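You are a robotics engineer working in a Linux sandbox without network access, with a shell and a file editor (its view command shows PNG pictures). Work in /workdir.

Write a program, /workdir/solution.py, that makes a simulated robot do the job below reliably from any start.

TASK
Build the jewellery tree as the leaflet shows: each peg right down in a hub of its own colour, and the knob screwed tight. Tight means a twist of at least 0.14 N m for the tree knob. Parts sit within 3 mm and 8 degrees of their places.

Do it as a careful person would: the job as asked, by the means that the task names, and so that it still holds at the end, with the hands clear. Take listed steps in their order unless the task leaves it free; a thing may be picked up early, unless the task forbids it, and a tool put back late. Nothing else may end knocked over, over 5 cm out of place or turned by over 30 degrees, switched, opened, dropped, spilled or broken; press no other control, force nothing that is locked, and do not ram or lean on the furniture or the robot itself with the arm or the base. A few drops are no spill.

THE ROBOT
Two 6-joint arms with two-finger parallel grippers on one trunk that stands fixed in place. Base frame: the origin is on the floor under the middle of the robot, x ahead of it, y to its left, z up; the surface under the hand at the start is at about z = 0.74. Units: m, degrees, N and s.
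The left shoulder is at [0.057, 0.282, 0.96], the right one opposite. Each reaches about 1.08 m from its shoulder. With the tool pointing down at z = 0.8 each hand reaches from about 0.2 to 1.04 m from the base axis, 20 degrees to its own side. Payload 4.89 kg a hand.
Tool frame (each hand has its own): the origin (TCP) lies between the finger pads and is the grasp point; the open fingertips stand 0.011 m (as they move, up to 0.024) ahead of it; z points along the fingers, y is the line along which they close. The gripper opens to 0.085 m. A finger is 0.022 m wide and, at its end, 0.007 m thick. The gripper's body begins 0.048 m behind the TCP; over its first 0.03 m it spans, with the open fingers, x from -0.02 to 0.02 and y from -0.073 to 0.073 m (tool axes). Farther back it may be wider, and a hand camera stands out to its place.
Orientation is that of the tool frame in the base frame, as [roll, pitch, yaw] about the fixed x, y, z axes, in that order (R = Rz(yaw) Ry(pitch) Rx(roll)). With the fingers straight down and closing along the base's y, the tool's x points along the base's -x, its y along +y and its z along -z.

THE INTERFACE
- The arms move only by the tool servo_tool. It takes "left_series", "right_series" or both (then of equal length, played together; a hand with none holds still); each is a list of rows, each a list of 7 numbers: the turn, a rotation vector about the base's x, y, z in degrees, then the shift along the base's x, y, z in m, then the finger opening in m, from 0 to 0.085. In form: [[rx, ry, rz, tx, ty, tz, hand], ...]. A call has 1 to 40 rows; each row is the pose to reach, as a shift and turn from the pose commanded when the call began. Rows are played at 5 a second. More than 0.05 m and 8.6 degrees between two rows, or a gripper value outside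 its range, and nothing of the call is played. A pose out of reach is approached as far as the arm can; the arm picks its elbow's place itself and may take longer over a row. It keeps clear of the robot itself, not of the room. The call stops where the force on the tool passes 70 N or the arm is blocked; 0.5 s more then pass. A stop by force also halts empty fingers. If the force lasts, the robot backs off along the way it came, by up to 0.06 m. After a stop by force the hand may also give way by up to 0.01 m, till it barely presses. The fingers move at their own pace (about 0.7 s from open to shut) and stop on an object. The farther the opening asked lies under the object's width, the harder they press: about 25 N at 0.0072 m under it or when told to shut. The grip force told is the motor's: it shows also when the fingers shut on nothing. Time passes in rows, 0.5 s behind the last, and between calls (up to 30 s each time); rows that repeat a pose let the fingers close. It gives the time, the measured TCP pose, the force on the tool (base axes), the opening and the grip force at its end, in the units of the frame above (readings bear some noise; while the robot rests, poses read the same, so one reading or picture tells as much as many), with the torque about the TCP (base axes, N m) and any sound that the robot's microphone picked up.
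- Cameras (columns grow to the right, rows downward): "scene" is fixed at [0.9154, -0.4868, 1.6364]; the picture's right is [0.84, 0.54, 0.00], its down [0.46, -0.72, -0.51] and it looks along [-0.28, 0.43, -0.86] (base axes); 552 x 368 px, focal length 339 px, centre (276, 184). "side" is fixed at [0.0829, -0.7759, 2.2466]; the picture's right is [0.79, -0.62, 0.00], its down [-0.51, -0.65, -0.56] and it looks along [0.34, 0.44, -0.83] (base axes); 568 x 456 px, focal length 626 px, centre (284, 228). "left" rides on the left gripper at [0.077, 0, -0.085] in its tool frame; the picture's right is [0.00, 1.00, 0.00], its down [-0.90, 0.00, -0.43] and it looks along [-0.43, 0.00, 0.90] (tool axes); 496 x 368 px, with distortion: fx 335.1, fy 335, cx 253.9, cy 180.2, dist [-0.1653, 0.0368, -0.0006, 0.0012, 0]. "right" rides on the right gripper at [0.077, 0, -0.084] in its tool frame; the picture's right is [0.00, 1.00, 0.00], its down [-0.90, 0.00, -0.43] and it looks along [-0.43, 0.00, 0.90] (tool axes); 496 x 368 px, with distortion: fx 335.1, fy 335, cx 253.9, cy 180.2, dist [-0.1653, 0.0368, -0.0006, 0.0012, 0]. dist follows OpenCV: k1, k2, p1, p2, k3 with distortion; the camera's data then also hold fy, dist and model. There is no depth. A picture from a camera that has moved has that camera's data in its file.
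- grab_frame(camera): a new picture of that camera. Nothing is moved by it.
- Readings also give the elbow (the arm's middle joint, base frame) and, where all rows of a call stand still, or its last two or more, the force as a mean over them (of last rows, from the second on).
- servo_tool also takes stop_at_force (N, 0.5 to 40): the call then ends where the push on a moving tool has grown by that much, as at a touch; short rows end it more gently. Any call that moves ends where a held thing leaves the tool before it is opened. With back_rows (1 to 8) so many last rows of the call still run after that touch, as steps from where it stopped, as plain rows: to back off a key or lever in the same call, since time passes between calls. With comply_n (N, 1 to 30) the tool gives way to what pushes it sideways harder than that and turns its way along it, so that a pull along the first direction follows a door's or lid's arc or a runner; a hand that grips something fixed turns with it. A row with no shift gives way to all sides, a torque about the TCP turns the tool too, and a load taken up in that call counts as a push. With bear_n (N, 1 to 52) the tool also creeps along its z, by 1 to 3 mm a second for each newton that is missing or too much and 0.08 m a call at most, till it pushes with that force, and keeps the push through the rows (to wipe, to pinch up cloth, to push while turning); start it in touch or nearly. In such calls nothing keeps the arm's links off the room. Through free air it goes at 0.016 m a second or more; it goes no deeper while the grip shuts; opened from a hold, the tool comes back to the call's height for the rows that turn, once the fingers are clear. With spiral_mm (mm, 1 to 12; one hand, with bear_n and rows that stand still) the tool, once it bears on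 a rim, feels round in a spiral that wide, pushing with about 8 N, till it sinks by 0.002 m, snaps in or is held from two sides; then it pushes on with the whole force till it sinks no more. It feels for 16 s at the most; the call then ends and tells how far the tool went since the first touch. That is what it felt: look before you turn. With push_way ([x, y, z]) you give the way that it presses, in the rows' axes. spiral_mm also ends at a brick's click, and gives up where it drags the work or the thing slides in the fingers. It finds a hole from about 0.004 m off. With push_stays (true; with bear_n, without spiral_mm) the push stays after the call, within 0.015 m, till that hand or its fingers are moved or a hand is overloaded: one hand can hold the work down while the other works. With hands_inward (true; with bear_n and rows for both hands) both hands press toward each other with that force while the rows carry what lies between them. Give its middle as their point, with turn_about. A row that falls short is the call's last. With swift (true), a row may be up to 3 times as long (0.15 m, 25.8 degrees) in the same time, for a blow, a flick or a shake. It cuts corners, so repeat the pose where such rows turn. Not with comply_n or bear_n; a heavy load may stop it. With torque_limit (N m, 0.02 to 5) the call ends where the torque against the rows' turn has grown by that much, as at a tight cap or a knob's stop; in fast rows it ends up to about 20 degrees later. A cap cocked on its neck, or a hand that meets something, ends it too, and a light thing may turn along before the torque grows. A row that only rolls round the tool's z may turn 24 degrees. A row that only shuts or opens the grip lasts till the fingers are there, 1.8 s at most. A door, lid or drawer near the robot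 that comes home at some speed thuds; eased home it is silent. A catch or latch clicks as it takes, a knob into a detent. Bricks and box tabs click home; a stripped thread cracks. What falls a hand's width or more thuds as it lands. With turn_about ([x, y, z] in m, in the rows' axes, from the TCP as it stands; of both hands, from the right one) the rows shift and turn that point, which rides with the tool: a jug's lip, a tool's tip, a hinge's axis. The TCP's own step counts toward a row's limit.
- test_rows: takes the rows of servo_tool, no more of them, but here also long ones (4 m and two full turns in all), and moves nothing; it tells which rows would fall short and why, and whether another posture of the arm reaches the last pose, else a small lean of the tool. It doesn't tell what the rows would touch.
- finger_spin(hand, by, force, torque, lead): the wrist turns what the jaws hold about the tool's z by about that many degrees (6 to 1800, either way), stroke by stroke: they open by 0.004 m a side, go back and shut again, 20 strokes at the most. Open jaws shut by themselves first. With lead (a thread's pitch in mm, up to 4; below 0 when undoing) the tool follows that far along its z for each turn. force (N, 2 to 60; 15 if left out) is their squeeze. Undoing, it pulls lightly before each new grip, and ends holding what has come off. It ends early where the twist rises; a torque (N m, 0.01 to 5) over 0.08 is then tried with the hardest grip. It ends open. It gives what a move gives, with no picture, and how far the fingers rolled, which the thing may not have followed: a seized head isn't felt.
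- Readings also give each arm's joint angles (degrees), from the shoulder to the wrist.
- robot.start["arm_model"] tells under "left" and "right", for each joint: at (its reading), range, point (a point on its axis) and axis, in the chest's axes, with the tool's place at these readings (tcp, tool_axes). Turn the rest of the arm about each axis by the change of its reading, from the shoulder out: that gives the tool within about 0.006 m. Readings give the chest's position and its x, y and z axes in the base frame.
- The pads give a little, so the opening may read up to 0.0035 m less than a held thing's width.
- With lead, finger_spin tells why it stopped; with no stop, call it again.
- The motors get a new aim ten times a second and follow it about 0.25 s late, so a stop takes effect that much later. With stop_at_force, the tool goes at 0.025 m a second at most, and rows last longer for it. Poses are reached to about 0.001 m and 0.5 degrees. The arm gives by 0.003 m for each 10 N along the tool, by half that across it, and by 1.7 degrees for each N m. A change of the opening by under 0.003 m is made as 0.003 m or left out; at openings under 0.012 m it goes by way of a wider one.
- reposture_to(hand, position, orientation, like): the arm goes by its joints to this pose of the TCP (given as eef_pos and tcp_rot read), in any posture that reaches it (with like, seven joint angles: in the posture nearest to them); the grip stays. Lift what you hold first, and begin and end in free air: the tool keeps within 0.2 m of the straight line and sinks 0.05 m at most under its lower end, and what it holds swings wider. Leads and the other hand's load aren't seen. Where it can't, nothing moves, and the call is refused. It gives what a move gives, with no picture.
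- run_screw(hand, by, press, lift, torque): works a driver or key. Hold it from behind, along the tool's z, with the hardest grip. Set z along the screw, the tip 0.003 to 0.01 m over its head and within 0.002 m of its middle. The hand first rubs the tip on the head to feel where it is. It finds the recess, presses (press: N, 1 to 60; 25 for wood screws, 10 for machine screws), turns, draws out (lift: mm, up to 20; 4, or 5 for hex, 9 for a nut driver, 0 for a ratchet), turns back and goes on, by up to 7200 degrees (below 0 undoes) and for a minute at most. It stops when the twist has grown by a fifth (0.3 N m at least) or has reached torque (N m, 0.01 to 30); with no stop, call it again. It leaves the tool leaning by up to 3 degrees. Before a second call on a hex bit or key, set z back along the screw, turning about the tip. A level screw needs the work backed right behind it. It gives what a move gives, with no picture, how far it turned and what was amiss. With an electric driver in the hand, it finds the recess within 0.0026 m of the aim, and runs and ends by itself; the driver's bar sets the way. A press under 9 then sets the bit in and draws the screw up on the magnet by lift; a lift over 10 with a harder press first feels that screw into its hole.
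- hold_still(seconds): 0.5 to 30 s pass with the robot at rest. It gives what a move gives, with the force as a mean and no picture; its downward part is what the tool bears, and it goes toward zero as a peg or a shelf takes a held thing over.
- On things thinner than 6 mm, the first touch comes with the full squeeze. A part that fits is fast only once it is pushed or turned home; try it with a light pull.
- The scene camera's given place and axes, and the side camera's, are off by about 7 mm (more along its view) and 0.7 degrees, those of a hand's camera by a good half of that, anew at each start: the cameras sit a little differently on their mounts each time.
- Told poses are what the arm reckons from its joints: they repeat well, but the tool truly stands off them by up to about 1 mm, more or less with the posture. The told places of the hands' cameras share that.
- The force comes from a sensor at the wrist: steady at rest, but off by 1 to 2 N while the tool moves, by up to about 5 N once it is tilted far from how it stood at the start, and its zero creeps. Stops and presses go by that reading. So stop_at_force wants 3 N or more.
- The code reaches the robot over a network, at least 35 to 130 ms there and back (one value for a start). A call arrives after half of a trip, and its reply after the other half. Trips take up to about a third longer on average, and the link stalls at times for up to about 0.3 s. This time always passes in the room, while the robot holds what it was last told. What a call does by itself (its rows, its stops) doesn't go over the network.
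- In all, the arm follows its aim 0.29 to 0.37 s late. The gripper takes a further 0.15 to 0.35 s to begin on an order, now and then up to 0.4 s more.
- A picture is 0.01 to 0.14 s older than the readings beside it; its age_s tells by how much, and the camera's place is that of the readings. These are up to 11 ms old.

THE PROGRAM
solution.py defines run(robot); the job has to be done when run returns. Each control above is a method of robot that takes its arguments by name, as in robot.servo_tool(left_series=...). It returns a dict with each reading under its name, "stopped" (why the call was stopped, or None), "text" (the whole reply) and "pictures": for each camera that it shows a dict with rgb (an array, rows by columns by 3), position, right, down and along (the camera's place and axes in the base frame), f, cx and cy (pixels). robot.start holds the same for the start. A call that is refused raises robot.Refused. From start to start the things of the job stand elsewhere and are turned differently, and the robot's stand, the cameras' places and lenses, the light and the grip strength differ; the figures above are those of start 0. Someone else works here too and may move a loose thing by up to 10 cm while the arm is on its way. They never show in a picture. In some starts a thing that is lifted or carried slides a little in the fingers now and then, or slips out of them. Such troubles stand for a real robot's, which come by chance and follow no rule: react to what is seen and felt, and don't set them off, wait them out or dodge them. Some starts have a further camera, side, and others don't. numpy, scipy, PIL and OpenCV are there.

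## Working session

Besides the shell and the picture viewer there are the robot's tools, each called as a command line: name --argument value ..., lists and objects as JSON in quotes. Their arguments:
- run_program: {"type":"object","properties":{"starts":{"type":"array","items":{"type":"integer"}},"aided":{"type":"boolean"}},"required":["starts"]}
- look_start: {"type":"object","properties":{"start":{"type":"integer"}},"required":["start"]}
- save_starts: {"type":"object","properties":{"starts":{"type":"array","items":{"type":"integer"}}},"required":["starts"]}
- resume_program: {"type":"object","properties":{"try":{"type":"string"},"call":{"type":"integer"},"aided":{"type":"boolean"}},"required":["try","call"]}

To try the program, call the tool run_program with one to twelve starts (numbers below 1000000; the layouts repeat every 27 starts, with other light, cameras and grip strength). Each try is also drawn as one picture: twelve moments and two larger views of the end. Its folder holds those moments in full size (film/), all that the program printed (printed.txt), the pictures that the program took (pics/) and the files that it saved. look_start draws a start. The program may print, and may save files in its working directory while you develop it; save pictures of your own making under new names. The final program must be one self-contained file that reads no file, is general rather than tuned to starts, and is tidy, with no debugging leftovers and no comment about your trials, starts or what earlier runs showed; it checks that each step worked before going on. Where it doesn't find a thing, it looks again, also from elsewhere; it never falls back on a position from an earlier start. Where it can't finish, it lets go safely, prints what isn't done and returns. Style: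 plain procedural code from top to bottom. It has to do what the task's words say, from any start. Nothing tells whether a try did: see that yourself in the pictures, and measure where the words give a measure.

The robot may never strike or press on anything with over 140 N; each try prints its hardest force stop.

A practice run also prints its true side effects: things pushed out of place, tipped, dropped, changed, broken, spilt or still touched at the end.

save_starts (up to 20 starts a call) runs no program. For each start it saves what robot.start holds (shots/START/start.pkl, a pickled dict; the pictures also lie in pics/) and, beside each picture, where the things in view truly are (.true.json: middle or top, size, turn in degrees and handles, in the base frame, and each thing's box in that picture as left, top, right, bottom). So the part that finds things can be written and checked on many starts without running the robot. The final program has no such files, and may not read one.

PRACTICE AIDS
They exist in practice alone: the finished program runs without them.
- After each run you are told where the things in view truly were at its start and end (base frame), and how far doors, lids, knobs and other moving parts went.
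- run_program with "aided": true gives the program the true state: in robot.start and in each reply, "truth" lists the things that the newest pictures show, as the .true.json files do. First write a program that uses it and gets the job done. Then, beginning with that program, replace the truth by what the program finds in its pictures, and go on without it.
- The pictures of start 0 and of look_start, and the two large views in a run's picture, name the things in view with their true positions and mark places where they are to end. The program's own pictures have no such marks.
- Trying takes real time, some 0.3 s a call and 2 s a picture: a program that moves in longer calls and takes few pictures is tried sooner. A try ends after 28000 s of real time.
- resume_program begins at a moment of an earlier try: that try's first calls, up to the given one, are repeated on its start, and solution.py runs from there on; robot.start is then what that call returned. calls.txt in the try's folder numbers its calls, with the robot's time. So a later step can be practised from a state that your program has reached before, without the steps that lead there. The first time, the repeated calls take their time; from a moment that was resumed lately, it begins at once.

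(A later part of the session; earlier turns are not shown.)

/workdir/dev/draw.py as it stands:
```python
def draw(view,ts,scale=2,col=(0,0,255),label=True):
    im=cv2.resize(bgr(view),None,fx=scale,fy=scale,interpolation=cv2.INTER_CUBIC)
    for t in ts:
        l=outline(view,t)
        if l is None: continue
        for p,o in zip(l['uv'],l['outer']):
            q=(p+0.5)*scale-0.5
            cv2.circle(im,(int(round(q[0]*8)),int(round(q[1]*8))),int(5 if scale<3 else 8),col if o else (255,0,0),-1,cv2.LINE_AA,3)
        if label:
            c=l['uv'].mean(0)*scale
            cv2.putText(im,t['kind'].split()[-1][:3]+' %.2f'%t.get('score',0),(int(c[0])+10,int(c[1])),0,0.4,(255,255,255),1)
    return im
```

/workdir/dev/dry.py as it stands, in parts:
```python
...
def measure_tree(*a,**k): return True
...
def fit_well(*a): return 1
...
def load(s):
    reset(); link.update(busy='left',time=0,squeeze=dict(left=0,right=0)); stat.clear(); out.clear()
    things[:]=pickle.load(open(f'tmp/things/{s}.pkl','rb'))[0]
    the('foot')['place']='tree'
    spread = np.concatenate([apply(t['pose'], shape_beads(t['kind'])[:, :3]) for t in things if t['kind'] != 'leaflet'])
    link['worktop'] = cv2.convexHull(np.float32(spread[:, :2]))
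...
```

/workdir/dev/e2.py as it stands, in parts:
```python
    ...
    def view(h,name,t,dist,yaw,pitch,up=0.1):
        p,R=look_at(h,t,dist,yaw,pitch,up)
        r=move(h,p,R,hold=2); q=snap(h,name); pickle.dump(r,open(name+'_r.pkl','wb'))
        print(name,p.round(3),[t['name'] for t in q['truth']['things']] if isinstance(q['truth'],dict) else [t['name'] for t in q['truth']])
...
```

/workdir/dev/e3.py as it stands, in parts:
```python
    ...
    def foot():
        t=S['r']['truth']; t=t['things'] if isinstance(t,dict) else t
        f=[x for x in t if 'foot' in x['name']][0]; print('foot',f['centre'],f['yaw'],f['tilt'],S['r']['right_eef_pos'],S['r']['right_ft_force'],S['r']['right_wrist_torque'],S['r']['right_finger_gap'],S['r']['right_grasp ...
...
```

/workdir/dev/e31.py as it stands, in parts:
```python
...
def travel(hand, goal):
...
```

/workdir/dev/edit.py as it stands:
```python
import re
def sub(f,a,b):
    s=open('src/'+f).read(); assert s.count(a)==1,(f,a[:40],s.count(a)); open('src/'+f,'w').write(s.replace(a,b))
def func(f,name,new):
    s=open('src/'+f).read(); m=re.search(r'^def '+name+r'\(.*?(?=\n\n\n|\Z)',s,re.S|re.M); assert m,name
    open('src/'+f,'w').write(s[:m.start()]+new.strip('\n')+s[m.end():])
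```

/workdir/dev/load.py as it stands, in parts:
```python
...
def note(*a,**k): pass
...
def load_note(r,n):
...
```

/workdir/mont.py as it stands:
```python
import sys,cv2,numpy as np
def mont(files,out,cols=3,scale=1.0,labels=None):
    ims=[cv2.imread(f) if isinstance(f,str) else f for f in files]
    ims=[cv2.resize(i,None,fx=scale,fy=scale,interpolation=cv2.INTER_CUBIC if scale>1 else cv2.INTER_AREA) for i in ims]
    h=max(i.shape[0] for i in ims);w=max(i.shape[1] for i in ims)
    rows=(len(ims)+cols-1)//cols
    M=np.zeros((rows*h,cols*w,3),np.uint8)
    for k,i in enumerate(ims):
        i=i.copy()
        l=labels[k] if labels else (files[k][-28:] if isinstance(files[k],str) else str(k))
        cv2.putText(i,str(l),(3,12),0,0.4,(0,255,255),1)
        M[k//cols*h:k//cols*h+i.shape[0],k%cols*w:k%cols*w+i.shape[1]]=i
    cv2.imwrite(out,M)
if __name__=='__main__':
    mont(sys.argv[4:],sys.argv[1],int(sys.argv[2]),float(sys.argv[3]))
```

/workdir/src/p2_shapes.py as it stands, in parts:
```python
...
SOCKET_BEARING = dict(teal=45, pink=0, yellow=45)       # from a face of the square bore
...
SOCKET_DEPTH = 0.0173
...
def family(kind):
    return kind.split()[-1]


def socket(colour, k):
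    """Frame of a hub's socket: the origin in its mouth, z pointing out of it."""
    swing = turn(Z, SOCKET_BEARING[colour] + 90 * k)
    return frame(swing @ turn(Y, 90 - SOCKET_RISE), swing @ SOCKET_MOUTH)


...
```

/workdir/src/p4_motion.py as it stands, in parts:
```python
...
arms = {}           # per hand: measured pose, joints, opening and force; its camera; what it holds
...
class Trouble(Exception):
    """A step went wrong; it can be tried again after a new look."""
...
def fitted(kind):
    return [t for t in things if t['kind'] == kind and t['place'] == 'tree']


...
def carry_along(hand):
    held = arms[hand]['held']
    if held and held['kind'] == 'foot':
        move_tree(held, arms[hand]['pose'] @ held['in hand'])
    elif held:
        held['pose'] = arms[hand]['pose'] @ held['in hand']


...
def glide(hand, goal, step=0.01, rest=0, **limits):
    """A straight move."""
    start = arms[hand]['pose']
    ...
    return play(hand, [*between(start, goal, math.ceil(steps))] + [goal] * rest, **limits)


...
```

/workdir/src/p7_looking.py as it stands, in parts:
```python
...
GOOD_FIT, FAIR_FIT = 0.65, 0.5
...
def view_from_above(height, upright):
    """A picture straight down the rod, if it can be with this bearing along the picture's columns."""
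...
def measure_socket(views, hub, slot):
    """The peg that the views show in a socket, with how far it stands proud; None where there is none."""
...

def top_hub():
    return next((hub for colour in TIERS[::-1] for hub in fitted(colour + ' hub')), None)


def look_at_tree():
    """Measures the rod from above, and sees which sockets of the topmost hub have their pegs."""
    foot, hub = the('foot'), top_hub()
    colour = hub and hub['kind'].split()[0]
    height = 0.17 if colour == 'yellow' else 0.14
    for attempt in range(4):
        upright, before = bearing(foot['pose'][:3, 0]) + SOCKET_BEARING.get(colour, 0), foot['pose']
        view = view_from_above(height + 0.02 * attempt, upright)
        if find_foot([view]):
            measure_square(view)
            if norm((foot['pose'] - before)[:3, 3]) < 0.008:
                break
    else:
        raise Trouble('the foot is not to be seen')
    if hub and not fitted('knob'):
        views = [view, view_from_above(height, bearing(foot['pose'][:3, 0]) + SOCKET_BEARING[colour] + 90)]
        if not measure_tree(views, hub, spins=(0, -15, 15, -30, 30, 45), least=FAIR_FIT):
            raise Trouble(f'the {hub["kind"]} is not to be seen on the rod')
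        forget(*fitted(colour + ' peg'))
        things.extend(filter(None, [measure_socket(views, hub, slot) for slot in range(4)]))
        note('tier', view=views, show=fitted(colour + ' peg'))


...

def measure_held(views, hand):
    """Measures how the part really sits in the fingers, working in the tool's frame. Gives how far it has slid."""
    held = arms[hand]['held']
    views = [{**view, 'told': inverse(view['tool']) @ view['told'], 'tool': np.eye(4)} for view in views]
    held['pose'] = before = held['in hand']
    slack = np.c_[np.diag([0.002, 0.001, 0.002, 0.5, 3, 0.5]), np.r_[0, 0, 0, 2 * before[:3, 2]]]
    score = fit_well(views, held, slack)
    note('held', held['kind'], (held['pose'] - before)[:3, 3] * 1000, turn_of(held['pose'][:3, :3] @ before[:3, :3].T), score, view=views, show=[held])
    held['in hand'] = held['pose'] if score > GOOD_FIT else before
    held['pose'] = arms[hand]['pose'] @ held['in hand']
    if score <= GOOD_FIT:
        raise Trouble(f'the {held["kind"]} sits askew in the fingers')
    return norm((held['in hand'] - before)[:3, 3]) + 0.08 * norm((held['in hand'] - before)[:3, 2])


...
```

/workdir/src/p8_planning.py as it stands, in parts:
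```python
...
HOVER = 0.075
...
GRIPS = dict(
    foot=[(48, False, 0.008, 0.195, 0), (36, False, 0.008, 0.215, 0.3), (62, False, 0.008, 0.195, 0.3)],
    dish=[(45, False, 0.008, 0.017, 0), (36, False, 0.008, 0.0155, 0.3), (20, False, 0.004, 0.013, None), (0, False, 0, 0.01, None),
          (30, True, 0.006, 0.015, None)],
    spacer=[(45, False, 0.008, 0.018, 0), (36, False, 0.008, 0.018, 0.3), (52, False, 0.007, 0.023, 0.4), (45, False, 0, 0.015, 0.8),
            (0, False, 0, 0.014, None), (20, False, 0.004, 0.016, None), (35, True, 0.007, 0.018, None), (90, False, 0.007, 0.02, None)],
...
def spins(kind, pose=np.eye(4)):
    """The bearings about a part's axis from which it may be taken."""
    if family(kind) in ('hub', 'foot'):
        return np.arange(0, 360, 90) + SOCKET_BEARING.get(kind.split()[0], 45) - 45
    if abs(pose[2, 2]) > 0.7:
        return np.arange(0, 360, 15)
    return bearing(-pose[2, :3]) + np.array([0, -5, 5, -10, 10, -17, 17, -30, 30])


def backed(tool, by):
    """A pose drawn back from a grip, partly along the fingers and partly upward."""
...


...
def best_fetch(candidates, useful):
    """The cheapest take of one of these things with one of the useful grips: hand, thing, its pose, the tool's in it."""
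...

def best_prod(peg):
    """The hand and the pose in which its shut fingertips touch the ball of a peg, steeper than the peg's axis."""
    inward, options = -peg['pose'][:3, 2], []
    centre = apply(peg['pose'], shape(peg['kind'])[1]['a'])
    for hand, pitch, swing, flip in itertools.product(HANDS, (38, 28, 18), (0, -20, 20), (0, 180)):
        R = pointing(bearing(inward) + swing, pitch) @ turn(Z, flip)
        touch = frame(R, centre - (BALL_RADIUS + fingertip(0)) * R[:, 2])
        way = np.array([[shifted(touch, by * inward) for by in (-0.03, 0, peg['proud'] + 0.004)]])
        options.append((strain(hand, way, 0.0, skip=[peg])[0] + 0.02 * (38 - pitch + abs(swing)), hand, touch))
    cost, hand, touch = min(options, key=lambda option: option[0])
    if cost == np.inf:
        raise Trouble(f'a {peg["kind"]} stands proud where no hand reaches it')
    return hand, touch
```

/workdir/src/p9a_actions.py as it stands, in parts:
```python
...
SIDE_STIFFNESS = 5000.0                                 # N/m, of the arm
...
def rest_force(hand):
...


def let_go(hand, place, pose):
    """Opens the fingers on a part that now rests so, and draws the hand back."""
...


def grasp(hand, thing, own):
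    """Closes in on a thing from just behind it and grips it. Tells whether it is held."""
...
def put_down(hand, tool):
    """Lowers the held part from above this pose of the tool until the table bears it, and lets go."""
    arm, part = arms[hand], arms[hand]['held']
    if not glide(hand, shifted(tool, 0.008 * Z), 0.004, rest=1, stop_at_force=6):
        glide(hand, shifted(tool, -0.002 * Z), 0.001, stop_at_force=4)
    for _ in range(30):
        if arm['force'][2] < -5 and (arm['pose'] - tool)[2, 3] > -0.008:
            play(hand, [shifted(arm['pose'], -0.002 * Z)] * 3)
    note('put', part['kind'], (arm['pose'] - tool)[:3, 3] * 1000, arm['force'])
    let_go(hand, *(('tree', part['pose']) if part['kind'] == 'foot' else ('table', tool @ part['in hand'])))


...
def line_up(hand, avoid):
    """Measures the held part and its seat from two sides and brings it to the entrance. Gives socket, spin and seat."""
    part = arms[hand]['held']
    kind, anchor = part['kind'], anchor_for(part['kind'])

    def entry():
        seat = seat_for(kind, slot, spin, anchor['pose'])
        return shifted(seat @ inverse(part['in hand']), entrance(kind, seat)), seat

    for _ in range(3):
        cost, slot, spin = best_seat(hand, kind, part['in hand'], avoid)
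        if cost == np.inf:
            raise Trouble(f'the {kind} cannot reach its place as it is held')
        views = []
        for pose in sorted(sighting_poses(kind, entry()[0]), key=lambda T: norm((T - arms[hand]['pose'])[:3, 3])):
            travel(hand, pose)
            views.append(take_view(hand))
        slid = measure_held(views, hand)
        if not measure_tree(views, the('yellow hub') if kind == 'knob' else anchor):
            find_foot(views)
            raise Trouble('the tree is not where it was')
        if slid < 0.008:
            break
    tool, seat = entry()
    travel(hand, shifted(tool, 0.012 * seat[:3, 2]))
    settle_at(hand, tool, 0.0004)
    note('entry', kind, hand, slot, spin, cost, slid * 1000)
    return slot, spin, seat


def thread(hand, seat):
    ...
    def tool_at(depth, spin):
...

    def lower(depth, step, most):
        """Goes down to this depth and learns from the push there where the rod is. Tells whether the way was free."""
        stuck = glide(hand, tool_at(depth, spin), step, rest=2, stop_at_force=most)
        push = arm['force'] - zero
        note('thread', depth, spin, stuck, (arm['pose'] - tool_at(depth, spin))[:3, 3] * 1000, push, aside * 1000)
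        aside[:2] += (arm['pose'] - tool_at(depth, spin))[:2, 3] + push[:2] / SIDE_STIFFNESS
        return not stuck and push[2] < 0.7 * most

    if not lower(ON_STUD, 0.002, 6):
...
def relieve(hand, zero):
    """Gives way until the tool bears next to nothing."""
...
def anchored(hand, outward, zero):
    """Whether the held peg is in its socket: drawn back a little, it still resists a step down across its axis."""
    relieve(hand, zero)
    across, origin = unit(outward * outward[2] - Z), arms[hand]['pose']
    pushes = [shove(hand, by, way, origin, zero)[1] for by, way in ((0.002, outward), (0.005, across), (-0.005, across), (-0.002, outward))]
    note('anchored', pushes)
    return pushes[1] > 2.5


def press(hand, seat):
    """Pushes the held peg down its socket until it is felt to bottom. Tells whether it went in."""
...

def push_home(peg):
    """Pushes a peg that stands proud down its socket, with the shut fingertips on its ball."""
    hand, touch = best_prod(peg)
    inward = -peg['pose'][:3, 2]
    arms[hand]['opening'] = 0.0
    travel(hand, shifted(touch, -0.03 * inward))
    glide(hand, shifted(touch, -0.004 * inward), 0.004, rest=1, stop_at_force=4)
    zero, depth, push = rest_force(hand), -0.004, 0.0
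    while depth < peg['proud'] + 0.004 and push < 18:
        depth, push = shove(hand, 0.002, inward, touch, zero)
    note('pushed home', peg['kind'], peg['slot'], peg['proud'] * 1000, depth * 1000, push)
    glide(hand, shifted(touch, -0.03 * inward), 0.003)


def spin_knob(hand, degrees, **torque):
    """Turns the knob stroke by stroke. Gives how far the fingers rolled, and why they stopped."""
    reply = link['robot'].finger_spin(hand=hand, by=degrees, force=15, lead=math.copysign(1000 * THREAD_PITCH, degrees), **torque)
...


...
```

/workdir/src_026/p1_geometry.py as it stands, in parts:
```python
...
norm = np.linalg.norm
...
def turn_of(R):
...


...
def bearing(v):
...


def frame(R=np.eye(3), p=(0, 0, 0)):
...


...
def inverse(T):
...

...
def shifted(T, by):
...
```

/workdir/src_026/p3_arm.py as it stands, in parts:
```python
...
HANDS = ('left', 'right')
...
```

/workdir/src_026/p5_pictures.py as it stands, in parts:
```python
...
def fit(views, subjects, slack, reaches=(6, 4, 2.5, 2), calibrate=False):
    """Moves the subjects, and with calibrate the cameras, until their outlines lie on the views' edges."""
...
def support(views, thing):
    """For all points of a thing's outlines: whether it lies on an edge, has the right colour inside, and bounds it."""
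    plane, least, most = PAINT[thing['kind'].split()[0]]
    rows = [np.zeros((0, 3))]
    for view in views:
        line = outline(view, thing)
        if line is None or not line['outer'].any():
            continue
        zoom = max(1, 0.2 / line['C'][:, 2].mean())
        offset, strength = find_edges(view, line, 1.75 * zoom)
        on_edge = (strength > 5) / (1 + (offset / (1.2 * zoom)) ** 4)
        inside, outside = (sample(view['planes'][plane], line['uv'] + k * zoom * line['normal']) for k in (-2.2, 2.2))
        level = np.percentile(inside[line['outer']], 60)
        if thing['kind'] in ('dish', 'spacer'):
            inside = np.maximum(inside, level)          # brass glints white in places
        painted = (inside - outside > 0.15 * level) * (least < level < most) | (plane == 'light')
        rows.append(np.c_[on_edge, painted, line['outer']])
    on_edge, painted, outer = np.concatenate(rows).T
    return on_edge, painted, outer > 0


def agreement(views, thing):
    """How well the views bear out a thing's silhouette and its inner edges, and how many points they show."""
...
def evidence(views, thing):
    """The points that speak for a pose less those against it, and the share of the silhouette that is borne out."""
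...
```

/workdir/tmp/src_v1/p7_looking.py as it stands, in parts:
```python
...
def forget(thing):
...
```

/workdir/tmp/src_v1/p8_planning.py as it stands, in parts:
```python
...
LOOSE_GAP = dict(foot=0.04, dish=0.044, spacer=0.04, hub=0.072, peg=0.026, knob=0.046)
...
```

```bash
cd /workdir && grep -n -B3 -A1 "socket pink" runs/027_start78/log.txt | cut -c1-170 | tail -14; cat dev/see.py dev/load.py
```

```text
143-tree foot [0.2712 -0.9971 0.2868] [0.0196 -0.2659 -0.0016] 0.9551 #076
144-square 0.9986 [0.7005 -0.0208] -1.003 -15.15 
145-tree pink hub [-0.0557 1.015 -0.2824] [-0.0728 0.0175 0.0838] 0.6569 #077
146:socket pink 0 -1.329 (0.8702 0 106) (39.24 0.8541) [-0.1859 -0.0603 0] 
147:socket pink 1 0.267 (0.5317 0 106) (3.363 0.5219) [0.0659 -0.0026 0] 
148:socket pink 2 -0.1814 (0.8324 0 101) (34.25 0.8228) [0.0921 -0.0339 -0] 
149:socket pink 3 0.0007905 (0.547 0 106) (5.53 0.5419) [-0.1077 -0.1118 -0] 
150-tier #078
exec(open('/workdir/dev/load.py').read())
# see.py run n1 n2 ... [-s scale] [-c crop] [-a]
a=sys.argv[1:]; opt=lambda k,d:(float(a.pop(a.index(k)+1)),a.remove(k))[0] if k in a else d
scale,size,cols=opt('-s',1),int(opt('-c',0)),int(opt('-n',3)); every='-a' in a and not a.remove('-a'); ims=[]
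for n in a[1:]:
    run=a[0]
    if ':' in n: run,n=n.split(':')
    views,show=load_note(run,int(n))
    for v in views:
        ts=[t for t in things if t['kind'] in KIT] if every else show
        if size: im=crop(v,show,size,int(scale),**({'at':show[0]['pose'][:3,3]} if 'peg' in show[0]['kind'] else {}))
        else: im=draw(v,ts,scale,label=False)
        cv2.putText(im,n,(3,14),0,0.5,(255,255,255),1); ims.append(im)
while len(ims)%cols and len(ims)>cols: ims.append(ims[0]*0)
cv2.imwrite('/workdir/tmp/a.png',np.vstack([np.hstack(ims[i:i+cols]) for i in range(0,len(ims),cols)]))
import glob,pickle,sys,json,time
sys.path.insert(0,'/workdir')
from mont import mont
for f in sorted(glob.glob('/workdir/src/p*.py')): exec(compile(open(f).read(),f,'exec'))
def reset():
    things.clear(); furniture.clear()
    for h in HANDS: arms[h]={'hand':h,'held':None,'opening':OPEN,'gap':OPEN,'mount error':np.zeros(6),'pose':PARKED[h],'joints':joints_for(h,PARKED[h])[0]}
def load_survey(s):
    reset(); out=[]
    for v in pickle.load(open(glob.glob(f'/workdir/runs/02*_start{s}/survey.pkl')[0],'rb')):
        arms[v['hand']]['pose']=v['tool']; out.append(make_view(v['hand'],v['pic'])); arms[v['hand']]['pose']=PARKED[v['hand']]
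    return out
def truth(s):
    T={}
    for f in glob.glob(f'/workdir/shots/{s%27}/pics/*.true.json'):
        for t in json.load(open(f))['things']: T[(t['name'],*t['centre'])]=t
    return list(T.values())
STARTS=sorted(int(d.split('start')[1].split('/')[0]) for d in glob.glob('/workdir/runs/02*/survey.pkl'))
def bgr(v): return np.ascontiguousarray(v['rgb'][:,:,::-1]).astype(np.uint8)
exec(open('/workdir/dev/draw.py').read())
def load_shot(run,name,hand,rname=None):
    d=pickle.load(open(f'/workdir/runs/{run}/{name}.pkl','rb')); pic=d['pictures'][hand]
    import os
    if os.path.exists(f'/workdir/runs/{run}/{name}_r.pkl'):
        r=pickle.load(open(f'/workdir/runs/{run}/{name}_r.pkl','rb'))
        arms[hand]['pose']=frame(Rotation.from_euler('xyz',r[hand+'_tcp_rot'],degrees=True).as_matrix(),r[hand+'_eef_pos']); arms[hand]['gap']=r[hand+'_finger_gap']
    v=make_view(hand,pic); v['truth']=d.get('truth'); arms[hand]['pose']=PARKED[hand]
    return v
def crop(view,ts,size=60,scale=4,**k):
    im=draw(view,ts,scale,label=False); c=project(view,middle(ts[0]) if 'at' not in k else k['at'])*scale
    return cv2.getRectSubPix(im,(2*size*scale,2*size*scale),(float(c[0]),float(c[1])))
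np.set_printoptions(precision=3,suppress=True,linewidth=200)
def note(*a,**k): pass
def rundir(r): return glob.glob(f'/workdir/runs/{r}')[0] if '*' in r or '_' in r else glob.glob(f'/workdir/runs/{r}_*')[0]
def load_note(r,n):
    reset(); d=pickle.load(open(f'{rundir(r)}/n{n:03d}.pkl','rb'))
    things[:]=d['things']; link.update(d['link'])
    for h in HANDS:
        arms[h].update(d['arms'][h]); arms[h]['held']=next((t for t in things if t['place']==h),None)
    views=[]
    for w in d['views']:
        v=make_view(w['hand'],dict(rgb=cv2.imdecode(w['png'],1),right=X,down=Y,along=Z,position=X,f=1,cx=0,cy=0)); v.update(w); views.append(v)
    return views,[things[i] for i in d['show']]
```

```bash
cd /workdir && python dev/see.py 027_start78 78 -s 2 -n 2
```

```text
(no output)
```

View /workdir/tmp/a.png

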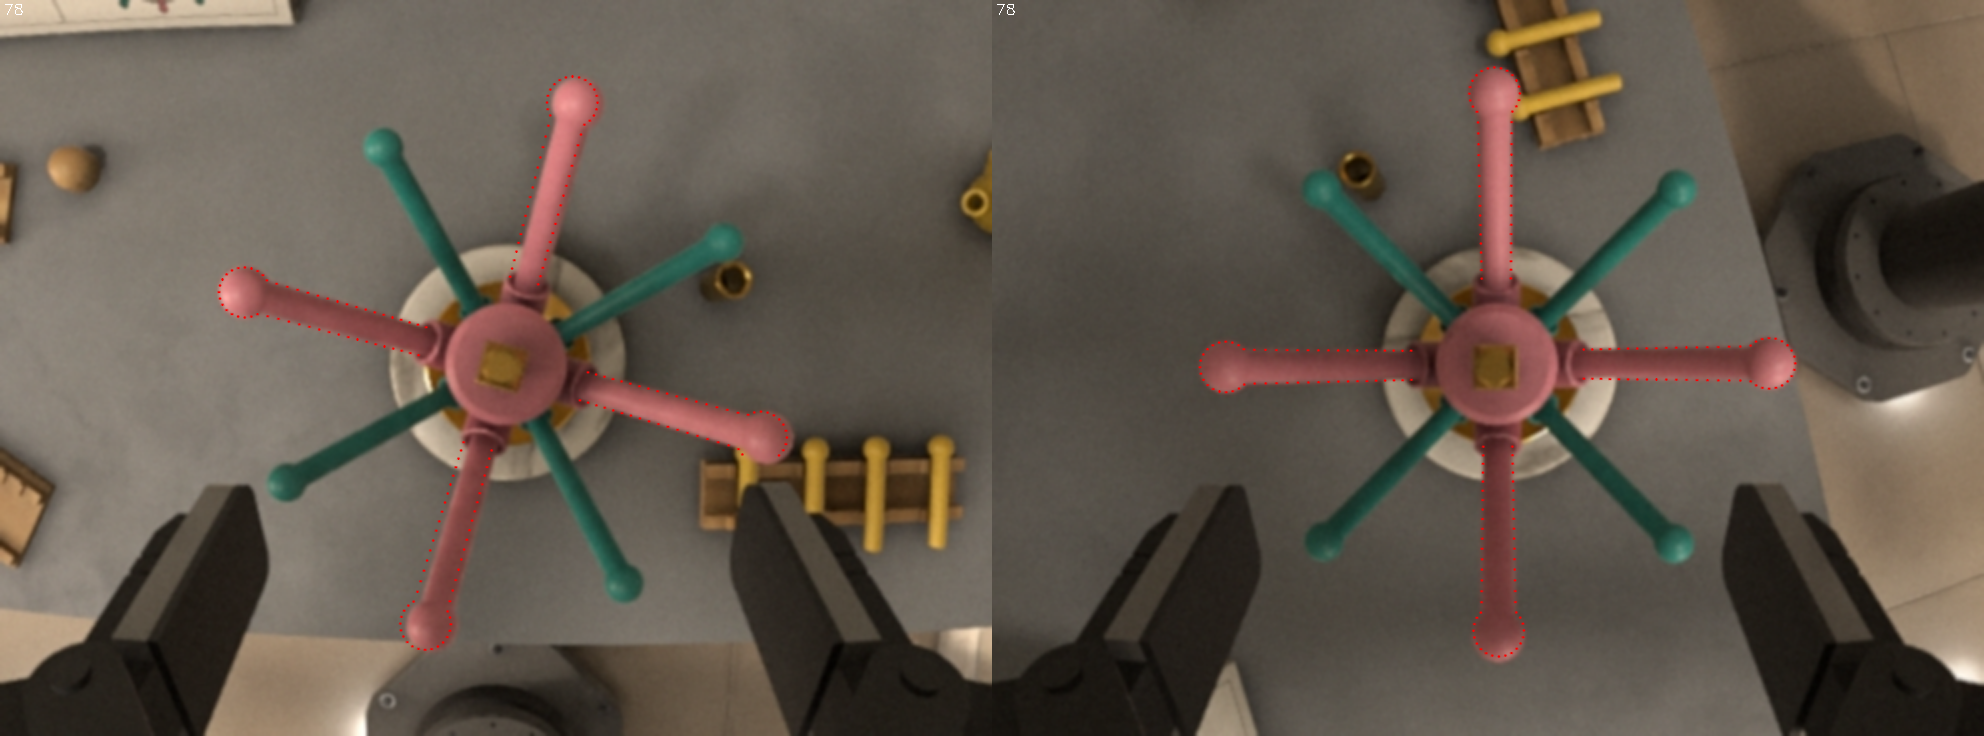

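```bash
cd /workdir && cp -r src src_028 && cat > tmp/ed1.py <<'E'
exec(open('dev/edit.py').read())
sub('p9a_actions.py',"return pushes[1] > 2.5","return pushes[1] > 2")
func('p9a_actions.py','push_home','''def push_home(peg):
    """Takes a peg that stands proud by its shaft and presses it down its socket."""
    take = best_fetch([peg], [(grip[4], hand, grip) for grip in GRIPS['peg'] if grip[4] is not None for hand in HANDS])
    if not take:
        raise Trouble(f'a {peg["kind"]} stands proud where no hand reaches it')
    hand, _, pose, own = take
    seat = shifted(pose, -peg['proud'] * pose[:3, 2])
    arms[hand]['opening'] = LOOSE_GAP['peg']
    travel(hand, backed(pose @ own, HOVER))
    try:
        if grasp(hand, peg, own):
            press(hand, seat)
    finally:
        if arms[hand]['held']:
            let_go(hand, 'tree', seat)
''')
s=open('src/p8_planning.py').read()
s=s[:s.index('\n\ndef best_prod')]
s=s.replace("np.array([0, -5, 5, -10, 10, -17, 17, -30, 30])","np.array([0, -5, 5, -10, 10, -17, 17, -30, 30, -45, 45, -55, 55])")
open('src/p8_planning.py','w').write(s)
func('p7_looking.py','measure_held','''def measure_held(views, hand, trust_tilt):
    """Measures how the part really sits in the fingers, working in the tool's frame. Gives how far it has slid."""
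    held = arms[hand]['held']
    views = [{**view, 'told': inverse(view['tool']) @ view['told'], 'tool': np.eye(4)} for view in views]
    before = held['in hand']
    for tilt in (0.1, 3) if trust_tilt and family(held['kind']) in ('spacer', 'hub') else (3,):     # stubby parts hardly show a tilt
        held['pose'] = before
        score = fit_well(views, held, np.c_[np.diag([0.002, 0.001, 0.002, 0.5, tilt, 0.5]), np.r_[0, 0, 0, 2 * before[:3, 2]]])
        note('held', held['kind'], tilt, (held['pose'] - before)[:3, 3] * 1000, turn_of(held['pose'][:3, :3] @ before[:3, :3].T), score, view=views, show=[held])
        if score > GOOD_FIT:
            held['in hand'] = held['pose']
            break
    carry_along(hand)
    if score <= GOOD_FIT:
        raise Trouble(f'the {held["kind"]} sits askew in the fingers')
    return norm((held['in hand'] - before)[:3, 3]) + 0.08 * norm((held['in hand'] - before)[:3, 2])
''')
sub('p9a_actions.py',"slid = measure_held(views, hand)","slid = measure_held(views, hand, trust_tilt=not avoid)")
sub('p9a_actions.py','''        """Goes down to this depth and learns from the push there where the rod is. Tells whether the way was free."""
        stuck = glide(hand, tool_at(depth, spin), step, rest=2, stop_at_force=most)
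        push = arm['force'] - zero
        note('thread', depth, spin, stuck, (arm['pose'] - tool_at(depth, spin))[:3, 3] * 1000, push, aside * 1000)
        aside[:2] += (arm['pose'] - tool_at(depth, spin))[:2, 3] + push[:2] / SIDE_STIFFNESS
        return not stuck and push[2] < 0.7 * most
''','''        """Goes down to this depth and gives way there to the rod's push. Tells whether the way was free."""
        for _ in range(5):
            stuck = glide(hand, tool_at(depth, spin), step, rest=2, stop_at_force=most)
            push = arm['force'] - zero
            note('thread', depth, spin, stuck, (arm['pose'] - tool_at(depth, spin))[:3, 3] * 1000, push, aside * 1000)
            aside[:2] += (arm['pose'] - tool_at(depth, spin))[:2, 3] + push[:2] / SIDE_STIFFNESS
            if stuck or push[2] > 0.7 * most:
                return False
            if norm(push[:2]) < 1.2:
                break
        return True
''')
sub('p7_looking.py','''def top_hub():''','''def register(view, thing):
    """Shifts a view sideways until it shows a thing just where that is known to be."""
    known = thing['pose']
    fit([view], [thing], np.diag([0.002, 0.002, 0.0001, 0.01, 0.01, 0.01]))
    view['told'] = shifted(view['told'], (known - thing['pose'])[:3, 3])
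    note('register', (known - thing['pose'])[:3, 3] * 1000)
    thing['pose'] = known


def top_hub():''')
sub('p7_looking.py','''        forget(*fitted(colour + ' peg'))
''','''        for view in views:
            register(view, hub)
        forget(*fitted(colour + ' peg'))
''')
E
python tmp/ed1.py && cat > tmp/s2.py <<'E'
exec(open('/workdir/dev/load.py').read())
import re
for run in sys.argv[1:]:
  for d in sorted(glob.glob('/workdir/runs/'+run)):
    r=d.split('/')[-1]
    ns=[int(m[1]) for l in open(d+'/log.txt') if (m:=re.search(r'tier #(\d+)',l))]
    for n in ns[-6:]:
        views,show=load_note(r,n); hub=top_hub(); c=hub['kind'].split()[0]
        if not fitted(c+' peg'): continue
        forget(*fitted(c+' peg'))
        out=[]
        for reg in (0,1):
            if reg:
                sh=[]
                for v in views:
                    t=v['told']; register(v,hub); sh.append(norm((v['told']-t)[:3,3])*1000)
            ps=[measure_socket(views,hub,k) for k in range(4)]
            out.append(' '.join('%4.1f/%.2f'%(p['proud']*1000,agreement(views,p)[0]) if p else '   -     ' for p in ps))
        print(r[4:].ljust(8),c[:4],out[0],'|',out[1],np.round(sh,1),flush=True)
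E
(python tmp/s2.py '026_*' > tmp/o1.txt &  python tmp/s2.py '027_*' '028_*' > tmp/o2.txt; wait); cat tmp/o1.txt tmp/o2.txt
```

```text
start32  teal -0.1/0.91  0.1/0.86 -0.7/0.92 -0.8/0.87 | -0.2/0.94 -0.1/0.96 -1.0/0.96 -0.9/0.98 [0.5 0.5]
start32  pink -0.8/0.89  0.3/0.54  1.2/0.89  0.0/0.55 |  0.4/0.97  0.2/0.95  0.0/0.98  0.0/0.98 [1.3 0.1]
start32  yell  0.0/0.94  0.2/0.96  0.3/0.98  0.0/0.97 |  0.1/0.95  0.3/0.97  0.3/0.98 -0.0/0.95 [0.2 0.2]
start34  teal -0.3/0.95 -0.1/0.95 -0.3/0.97 -0.3/0.94 | -0.3/0.96 -0.3/0.96 -0.2/0.97 -0.5/0.96 [0.2 0.2]
start34  teal -0.3/0.88 -0.3/0.94 -0.3/0.90 -0.2/0.93 | -0.3/0.96 -0.1/0.95 -0.3/0.97 -0.2/0.95 [0.5 0.4]
start34  teal -0.0/0.89 -0.1/0.95  0.0/0.93 -0.0/0.94 | -0.2/0.96 -0.1/0.95 -0.1/0.97  0.0/0.95 [0.5 0.4]
start40  teal -0.5/0.97 -0.4/0.92 -0.5/0.96 -0.2/0.89 | -0.4/0.98 -0.5/0.98 -0.2/0.97 -0.2/0.97 [0.5 0.4]
start40  pink -0.4/0.96 -0.2/0.98 -0.2/0.94 -0.2/0.96 | -0.5/0.97 -0.2/0.98 -0.1/0.97 -0.2/0.99 [0.3 0.2]
start40  yell -0.2/0.97  0.1/0.93 -0.1/0.96 -0.2/0.96 | -0.2/0.97  0.1/0.95 -0.0/0.97 -0.1/0.96 [0.3 0.2]
start50  teal  0.0/0.97 -0.4/0.93 -0.1/0.95  0.1/0.90 |  0.1/0.98 -0.5/0.98 -0.0/0.95 -0.1/0.97 [0.3 0.3]
start50  pink -0.1/0.87  0.1/0.95  0.3/0.90  0.3/0.94 | -0.1/0.97  0.2/0.96  0.2/0.99  0.8/0.99 [0.4 0.4]
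start50  yell -0.1/0.91 -0.1/0.95 -0.2/0.90 -0.1/0.96 | -0.1/0.96 -0.3/1.00 -0.2/0.96 -0.1/0.98 [0.3 0.5]
start51  teal -0.1/0.98 -0.2/0.96  0.1/0.98  0.1/0.93 | -0.2/0.97 -0.3/0.97  0.0/0.98  0.1/0.95 [0.2 0.2]
start51  pink  0.1/0.95 -0.1/0.95  0.1/0.97  0.1/0.96 |  0.1/0.96 -0.1/0.97  0.2/0.97  0.2/0.98 [0.3 0.2]
start51  yell  0.3/0.93 -0.1/0.91  0.1/0.92 -0.1/0.93 |  0.1/0.96 -0.0/0.98  0.1/0.96 -0.1/0.96 [0.4 0.3]
start30  teal -0.3/0.95 -0.1/0.94 -0.0/0.90 -0.2/0.96 | -0.3/0.99 -0.1/0.97 -0.1/0.95 -0.3/0.97 [0.2 0.3]
start30  pink -0.2/0.66  0.5/0.86  0.2/0.83  0.0/0.89 |  0.2/0.99  0.1/0.99  0.3/0.96  0.4/0.99 [0.8 0.3]
start30  yell  0.0/0.99  0.2/0.96 -0.1/0.97  0.0/0.96 |  0.1/0.98  0.2/0.96 -0.1/0.97  0.1/0.96 [0.1 0.2]
start31  teal -0.4/0.81 -0.0/0.86 -0.4/0.83 -0.6/0.89 | -0.4/0.93 -0.5/0.94 -0.5/0.95 -0.6/0.95 [0.4 0.6]
start31  pink  0.2/0.81 -0.4/0.74  0.7/0.75  0.1/0.80 | -0.2/0.95  0.1/0.96 -0.1/0.99 -0.3/0.98 [0.8 0.3]
start31  yell  0.5/0.72 -0.5/0.97 -0.0/0.64 -0.1/0.91 |  0.3/0.95 -0.2/0.96  0.0/0.98 -0.0/0.99 [0.2 0.8]
start53  teal -0.2/0.98  0.0/0.91 -0.2/0.97 -0.2/0.90 | -0.3/0.97 -0.1/0.96 -0.2/0.97 -0.5/0.96 [0.3 0.3]
start53  pink -0.1/0.92  0.0/0.82  0.2/0.95  0.2/0.90 |  0.2/0.98  0.3/0.98  0.4/0.97  0.2/0.98 [0.5 0.5]
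start53  yell  0.0/0.92 -0.3/0.99 -0.1/0.94  0.1/0.95 | -0.0/0.96 -0.2/1.00 -0.1/0.96 -0.1/0.96 [0.3 0.2]
start61  teal -0.6/0.95 -0.3/0.87 -0.3/0.94 -0.7/0.90 | -0.5/0.95 -0.4/0.91 -0.4/0.94 -0.7/0.94 [0.3 0.3]
start61  pink -0.0/0.90 -0.1/0.93 -0.2/0.92 -0.0/0.95 | -0.0/0.95 -0.0/0.97 -0.2/0.99 -0.0/0.97 [0.3 0.4]
start61  pink -0.0/0.93  0.0/0.95 -0.1/0.96 -0.3/0.93 |  0.0/0.98  0.0/1.00 -0.0/0.99 -0.1/0.96 [0.3 0.4]
start78  teal -0.5/0.85 -0.1/0.82 -0.6/0.91 -0.3/0.66 | -0.1/0.92 -0.2/0.96 -0.4/0.96 -0.5/0.96 [0.5 0.7]
start78  pink -1.3/0.87  0.3/0.53 -0.2/0.83  0.0/0.55 |  0.1/0.97  0.3/0.98 -0.1/0.95 -0.1/1.00 [1.6 0.1]
start78  yell  0.1/0.94 -0.2/0.98 -0.1/0.95 -0.1/0.96 |  0.1/0.96 -0.1/0.98 -0.1/0.96 -0.1/0.96 [0.3 0.2]
start15  yell  2.9/0.53 -1.6/0.85  3.6/0.59  0.7/0.86 |  2.7/0.97  0.6/0.96  3.6/0.93  0.7/0.97 [2.2 0. ]
start15  yell    -       0.3/0.83  3.3/0.53 -1.3/0.86 |  2.6/0.99  0.4/0.97  3.4/0.95  0.7/0.96 [0. 2.]
start15  yell  2.2/0.92  0.6/0.71  3.4/0.90  0.8/0.74 |  2.4/0.99  0.3/0.98  3.2/0.97  0.7/0.95 [0.3 0.7]
start15  yell  2.6/0.87  0.4/0.86  3.2/0.87  0.9/0.82 |  2.6/0.97  0.5/0.98  3.2/0.96  0.7/0.95 [0.3 0.6]
start15  yell  2.4/0.54 -1.5/0.86  3.3/0.59  0.6/0.85 |  2.4/1.00  0.5/0.95  3.5/0.95  0.6/0.97 [2. 0.]
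start15  yell  2.0/0.53 -1.8/0.86  2.8/0.59  0.5/0.86 |  2.1/1.00  0.4/0.97  3.0/0.92  0.5/0.97 [2.2 0. ]
start2   yell  6.1/0.68  0.4/0.86  0.7/0.69 -0.1/0.83 |  6.3/0.96  0.3/0.97  0.6/0.95 -0.2/0.96 [1.2 0.1]
start2   yell  5.8/0.54  0.4/0.81  0.7/0.56 -0.1/0.81 |  6.3/0.96  0.4/0.96  0.6/0.97 -0.1/0.96 [1.6 0. ]
start2   yell  6.3/0.56  0.5/0.80  0.7/0.54 -0.1/0.79 |  6.1/0.96  0.4/0.97  0.6/0.96 -0.1/0.95 [1.7 0. ]
start2   yell  5.9/0.63  1.6/0.91  0.7/0.61 -0.1/0.86 |  6.1/0.96  0.4/0.99  0.6/0.96 -0.1/0.94 [1.3 0.1]
start2   yell  5.6/0.55  0.3/0.86  0.6/0.55 -0.1/0.85 |  5.8/0.96  0.3/0.94  0.6/0.96 -0.2/0.97 [1.5 0.1]
start2   yell  5.6/0.67  1.1/0.93  0.6/0.65 -0.2/0.89 |  5.6/0.96  0.3/0.96  0.6/0.95 -0.2/0.98 [1.1 0.2]
```

```bash
cd /workdir && cat > tmp/s3.py <<'E'
exec(open('/workdir/dev/load.py').read())
import re
for run in sys.argv[1:]:
  for d in sorted(glob.glob('/workdir/runs/'+run)):
    r=d.split('/')[-1]
    ns=[int(m[1]) for l in open(d+'/log.txt') if (m:=re.search(r'tier #(\d+)',l))]
    for n in ns[-4:]:
        views,show=load_note(r,n); hub=top_hub(); c=hub['kind'].split()[0]
        had=len(fitted(c+' peg')); before=hub['pose']; s0=evidence(views,hub)[1]
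        ok=measure_tree(views[:1],hub,spins=(0,-15,15,-30,30,45),least=0.5)
        s1=evidence(views[:1],hub)[1]
        register(views[1],hub)
        forget(*fitted(c+' peg'))
        ps=[measure_socket(views,hub,k) for k in range(4)]
        print(r[9:].ljust(3),views[0]['hand'][0]+views[1]['hand'][0],c[:4],had,'%.2f %.2f %.2f'%(s0,s1,evidence(views,hub)[1]),np.round((hub['pose']-before)[:3,3]*1000,1),np.round(turn_of(hub['pose'][:3,:3]@before[:3,:3].T),1),' '.join('%4.1f/%.2f'%(p['proud']*1000,agreement(views,p)[0]) if p else '-' for p in ps),flush=True)
E
(python tmp/s3.py '026_*' '028_*' > tmp/o1.txt &  python tmp/s3.py '027_*'  > tmp/o2.txt; wait); cat tmp/o1.txt tmp/o2.txt
```

```text
32  rr teal 0 0.94 0.94 0.95 [0.2 0.2 0.3] [ 0.1 -0.1  0.1] - - - -
32  ll teal 4 0.92 0.95 0.81 [ 0.2 -0.4 -0.3] [ 0.1 -0.   0.3] -0.2/0.95  0.0/0.96 -1.0/0.96 -0.6/0.98
32  ll pink 4 0.71 0.88 0.80 [-0.8 -1.   0.1] [0.2 0.1 0.3]  0.4/0.97  0.2/0.95 -0.0/0.98  0.0/0.97
32  rr yell 4 0.93 0.93 0.86 [-0.2  0.2  0. ] [ 0.2  0.1 -0.1]  0.0/0.96  0.3/0.97  0.2/0.97 -0.0/0.95
34  rr teal 4 0.92 0.94 0.78 [-0.2  0.5 -0.1] [ 0.  -0.  -0.1] -0.2/0.95 -0.1/0.95 -0.3/0.97 -0.1/0.95
34  rr teal 4 0.93 0.94 0.80 [-0.2  0.4 -0.1] [ 0.1 -0.1 -0. ] -0.1/0.96 -0.1/0.95 -0.1/0.97  0.1/0.95
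34  rr pink 0 0.84 0.91 0.90 [0.2 0.3 0.3] [-0.  -0.   0.1] - - - -
34  rr pink 0 0.91 0.94 0.96 [0.3 0.  0.3] [-0.   0.  -0.1] - - - -
40  ll teal 0 0.95 0.96 0.97 [ 0.1 -0.3  0.3] [0.1 0.  0. ] - - - -
40  ll teal 4 0.93 0.94 0.79 [ 0.1 -0.4 -0.4] [0.1 0.1 0.3] -0.3/0.98 -0.3/0.98 -0.2/0.96  0.0/0.97
40  ll pink 4 0.91 0.90 0.82 [ 0.  -0.3 -0.4] [ 0.1  0.1 -0.1] -0.3/0.98 -0.0/0.98  0.1/0.97 -0.1/0.99
40  ll yell 4 0.92 0.93 0.84 [ 0.3 -0.2 -0.2] [-0.   0.1  0. ] -0.2/0.97  0.2/0.96  0.0/0.97 -0.0/0.96
50  rr teal 0 0.95 0.95 0.96 [-0.1 -0.2 -0. ] [0.1 0.  0.1] - - - -
50  ll teal 4 0.94 0.93 0.81 [ 0.2  0.3 -0.1] [ 0.1 -0.   0.1]  0.1/0.98 -0.4/0.98  0.1/0.95 -0.0/0.97
50  ll pink 4 0.83 0.84 0.79 [-0.1 -0.4 -0.2] [ 0.1  0.  -0.2]  0.1/0.98  0.2/0.97  0.3/0.99  0.9/0.99
50  rr yell 4 0.84 0.92 0.85 [-0.1 -0.3 -0.5] [-0.1  0.  -0.1]  0.1/0.96 -0.1/0.97  0.1/0.96  0.1/0.98
51  rr teal 0 0.96 0.95 0.97 [-0.3 -0.   0.3] [-0.   0.  -0.1] - - - -
51  ll teal 4 0.95 0.94 0.80 [-0.2  0.  -0. ] [ 0.1 -0.  -0. ] -0.2/0.97 -0.3/0.97  0.0/0.98  0.2/0.95
51  ll pink 4 0.85 0.85 0.80 [-0.2 -0.1 -0.2] [ 0.1 -0.1  0.2]  0.1/0.96 -0.0/0.97  0.3/0.97  0.3/0.98
51  rr yell 4 0.89 0.93 0.82 [-0.4  0.1  0.1] [-0. -0.  0.]  0.1/0.96 -0.1/0.98  0.0/0.96 -0.1/0.96
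15  rr yell 4 0.81 0.91 0.80 [0.4 0.1 0.1] [ 0.1 -0.1  0.2]  2.4/0.99  0.4/0.98  3.1/0.97  0.6/0.95
15  rr yell 4 0.82 0.92 0.80 [0.3 0.  0.1] [ 0.1 -0.1  0.2]  2.4/0.97  0.5/0.98  3.1/0.97  0.6/0.95
15  ll yell 4 0.65 0.91 0.80 [-1.1  1.5  0.2] [-0.2 -0.2  0.1]  2.4/1.00  0.4/0.95  3.1/0.94  0.6/0.97
15  ll yell 4 0.64 0.92 0.82 [-1.5  1.5 -0. ] [-0.1 -0.1 -0. ]  2.1/0.99  0.4/0.97  3.0/0.92  0.6/0.97
2   rr yell 4 0.67 0.92 0.83 [ 0.6  1.6 -0. ] [-0.1 -0.2 -0. ]  6.1/0.96  0.4/0.97  0.6/0.96 -0.1/0.95
2   rr yell 4 0.71 0.94 0.83 [0.9 1.  0. ] [-0.  -0.2  0.1]  6.0/0.96  0.4/0.99  0.6/0.96 -0.1/0.94
2   rr yell 4 0.71 0.93 0.84 [ 0.7  1.4 -0. ] [ 0.  -0.2  0.1]  5.8/0.96  0.3/0.94  0.6/0.96 -0.1/0.96
2   rr yell 4 0.76 0.95 0.84 [ 0.7  0.8 -0.1] [-0.  -0.2 -0. ]  5.6/0.96  0.3/0.96  0.6/0.95 -0.1/0.95
30  rr teal 0 0.96 0.95 0.96 [-0.   0.2  0.1] [0.1 0.  0. ] - - - -
30  ll teal 4 0.95 0.95 0.80 [ 0.2  0.1 -0.1] [ 0.1  0.1 -0.2] -0.2/0.99 -0.1/0.97 -0.0/0.95 -0.1/0.97
30  ll pink 4 0.79 0.87 0.81 [ 0.6 -0.4  0.3] [0.1 0.1 0.2]  0.1/0.99 -0.0/0.99  0.1/0.97  0.3/0.99
30  rr yell 4 0.92 0.93 0.83 [ 0.1  0.  -0. ] [ 0.  0. -0.]  0.1/0.98  0.2/0.96 -0.0/0.97  0.1/0.96
31  rr teal 0 0.87 0.95 0.94 [-0.5  0.3  0.4] [ 0. -0. -0.] - - - -
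31  ll teal 4 0.91 0.94 0.81 [ 0.4  0.  -0.2] [ 0.1  0.  -0.2] -0.3/0.93 -0.4/0.94 -0.4/0.95 -0.5/0.95
31  ll pink 4 0.78 0.81 0.77 [ 0.6 -0.5 -0.2] [0.1 0.1 0.1] -0.1/0.96  0.2/0.96 -0.0/0.99 -0.2/0.98
31  rr yell 4 0.78 0.91 0.82 [-0.1 -0.1 -0.2] [-0.   0.   0.1]  0.4/0.95 -0.1/0.96  0.1/0.98  0.0/0.99
53  rr teal 0 0.92 0.92 0.94 [0.3 0.1 0.1] [0. 0. 0.] - - - -
53  ll teal 4 0.94 0.94 0.78 [-0.2 -0.2 -0.2] [ 0.2 -0.   0.1] -0.3/0.97 -0.0/0.96 -0.1/0.97 -0.4/0.96
53  ll pink 4 0.83 0.91 0.83 [-0.5 -0.2  0. ] [ 0.1  0.1 -0.1]  0.2/0.98  0.3/0.98  0.5/0.96  0.3/0.98
53  rr yell 4 0.92 0.94 0.83 [ 0.3  0.2 -0.2] [ 0.1  0.  -0. ] -0.0/0.96 -0.1/0.97 -0.1/0.96 -0.0/0.96
61  rr teal 0 0.96 0.97 0.97 [-0.1 -0.   0.1] [0.1 0.  0. ] - - - -
61  ll teal 4 0.93 0.93 0.79 [ 0.2  0.1 -0.2] [0.  0.  0.1] -0.5/0.95 -0.3/0.91 -0.2/0.95 -0.7/0.94
61  ll pink 4 0.82 0.87 0.78 [ 0.2 -0.2  0.1] [-0. -0.  0.] -0.1/0.95 -0.0/0.97 -0.3/0.99 -0.1/0.97
61  rr pink 4 0.88 0.94 0.83 [-0.2  0.3 -0.4] [ 0.1 -0.1  0. ]  0.2/0.98  0.2/1.00  0.2/0.99  0.1/0.96
78  ll teal 0 0.90 0.93 0.93 [ 0.3 -0.2  0.4] [ 0.1 -0.1  0.1] - - - -
78  ll teal 4 0.88 0.95 0.78 [ 0.5 -0.2 -0.1] [-0.  -0.   0.1] -0.1/0.92 -0.1/0.96 -0.4/0.96 -0.5/0.96
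78  ll pink 4 0.66 0.86 0.81 [-0.2 -1.5 -0. ] [ 0.1 -0.   0.1]  0.1/0.96  0.3/0.98 -0.1/0.95 -0.1/1.00
78  rr yell 4 0.94 0.95 0.84 [ 0.1  0.2 -0. ] [-0.1 -0.  -0. ]  0.1/0.96 -0.1/0.98 -0.1/0.96 -0.1/0.96
```

```bash
cd /workdir && cat > tmp/ed2.py <<'E'
exec(open('dev/edit.py').read())
sub('p7_looking.py','''        views = [view, view_from_above(height, bearing(foot['pose'][:3, 0]) + SOCKET_BEARING[colour] + 90)]
        if not measure_tree(views, hub, spins=(0, -15, 15, -30, 30, 45), least=FAIR_FIT):
            raise Trouble(f'the {hub["kind"]} is not to be seen on the rod')
        for view in views:
            register(view, hub)
''','''        if not measure_tree([view], hub, spins=(0, -15, 15, -30, 30, 45), least=FAIR_FIT):
            raise Trouble(f'the {hub["kind"]} is not to be seen on the rod')
        views = [view, view_from_above(height, bearing(foot['pose'][:3, 0]) + SOCKET_BEARING[colour] + 90)]
        register(views[1], hub)
''')
sub('p9a_actions.py',"arm, part = arms[hand], arms[hand]['held']\n    if not glide(hand, shifted(tool, 0.008","arm, part = arms[hand], arms[hand]['held']\n    if not glide(hand, shifted(tool, 0.008")
E
python tmp/ed2.py; cat > dev/e32.py <<'E'


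# experiment: exercise the rarely used paths
_press=press
_cnt={}
def press(hand, seat):
    k=arms[hand]['held']['kind']; n=_cnt[k]=_cnt.get(k,0)+1
    if n not in (2,3):
        return _press(hand, seat)
    zero, outward = rest_force(hand), seat[:3, 2]
    mouth = shifted(seat @ inverse(arms[hand]['held']['in hand']), SOCKET_DEPTH * outward)
    step = functools.partial(shove, hand, way=-outward, origin=mouth, zero=zero)
    depth, push = step(0.004)
    while depth < 0.0045 and push < 7.5:
        depth, push = step(0.0015)
    if depth < 0.003:
        note('EXP rim', anchored(hand, outward, zero)); return False
    while depth < (0.012 if n==2 else 0.008) and push < 22:
        depth, push = step(min(0.004, 0.014 - depth))
    relieve(hand, zero)
    let_go(hand, 'tree', seat)
    return True
_tighten=tighten
def tighten(hand, needed):
    n=_cnt['knob']=_cnt.get('knob',0)+1
    if n==1:
        spin_knob(hand, 700, torque=0.2); return False
    if n==2:
        spin_knob(hand, 1000, torque=0.2); spin_knob(hand, 500, torque=0.2); return True
    return _tighten(hand, needed)
E
./build.sh dev/e32.py && python dev/dry.py 3 | tail -3; grep -n "BALL_RADIUS\|fingertip(" src/*.py | cut -c1-120
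```

```text
src/p2_shapes.py:11:PEG_RADIUS, BALL_RADIUS = 0.005, 0.0073
src/p2_shapes.py:76:        return [cone(up(0), up(length - BALL_RADIUS), PEG_RADIUS, rims=(1, 0), sides=24),
src/p2_shapes.py:77:                ball(up(length - BALL_RADIUS), BALL_RADIUS)]
src/p3_arm.py:14:def fingertip(gap):
src/p3_arm.py:22:    g, tip = gap / 2, fingertip(gap)
src/p8_planning.py:32:    return frame(R, reach * heading(spin) + height * Z - fingertip(WIDTH[family(kind)]) * R[:, 2])Traceback (most recent call last):
  File "/workdir/dev/dry.py", line 46, in <module>
    try: build(); park(link['busy'])
         ~~~~~^^
  File "/workdir/src/p9b_main.py", line 95, in build
    persist(add, 'dish', 1)
    ~~~~~~~^^^^^^^^^^^^^^^^
  File "/workdir/dev/dry.py", line 24, in persist
    def persist(step,*a): return step(*a)
                                 ~~~~^^^^
  File "/workdir/src/p9b_main.py", line 32, in add
    mount(fetch(kind))
    ~~~~~^^^^^^^^^^^^^
  File "/workdir/src/p9a_actions.py", line 311, in mount
    part['slot'], spin, seat = line_up(hand, tried)
                               ~~~~~~~^^^^^^^^^^^^^
  File "/workdir/src/p9a_actions.py", line 142, in line_up
    slid = measure_held(views, hand, trust_tilt=not avoid)
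TypeError: measure_held() got an unexpected keyword argument 'trust_tilt'
```

```bash
cd /workdir && grep -n measure_held dev/dry.py; sed -i 's/def measure_held(views,hand)/def measure_held(views,hand,**k)/; s/measure_held=lambda v,h:/measure_held=lambda v,h,**k:/' dev/dry.py;  grep -n measure_held dev/dry.py; python dev/dry.py 3 | tail -3
```

```text
16:def measure_held(*a): return 0
16:def measure_held(*a): return 0Traceback (most recent call last):
  File "/workdir/dev/dry.py", line 46, in <module>
    try: build(); park(link['busy'])
         ~~~~~^^
  File "/workdir/src/p9b_main.py", line 95, in build
    persist(add, 'dish', 1)
    ~~~~~~~^^^^^^^^^^^^^^^^
  File "/workdir/dev/dry.py", line 24, in persist
    def persist(step,*a): return step(*a)
                                 ~~~~^^^^
  File "/workdir/src/p9b_main.py", line 32, in add
    mount(fetch(kind))
    ~~~~~^^^^^^^^^^^^^
  File "/workdir/src/p9a_actions.py", line 311, in mount
    part['slot'], spin, seat = line_up(hand, tried)
                               ~~~~~~~^^^^^^^^^^^^^
  File "/workdir/src/p9a_actions.py", line 142, in line_up
    slid = measure_held(views, hand, trust_tilt=not avoid)
TypeError: measure_held() got an unexpected keyword argument 'trust_tilt'
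```

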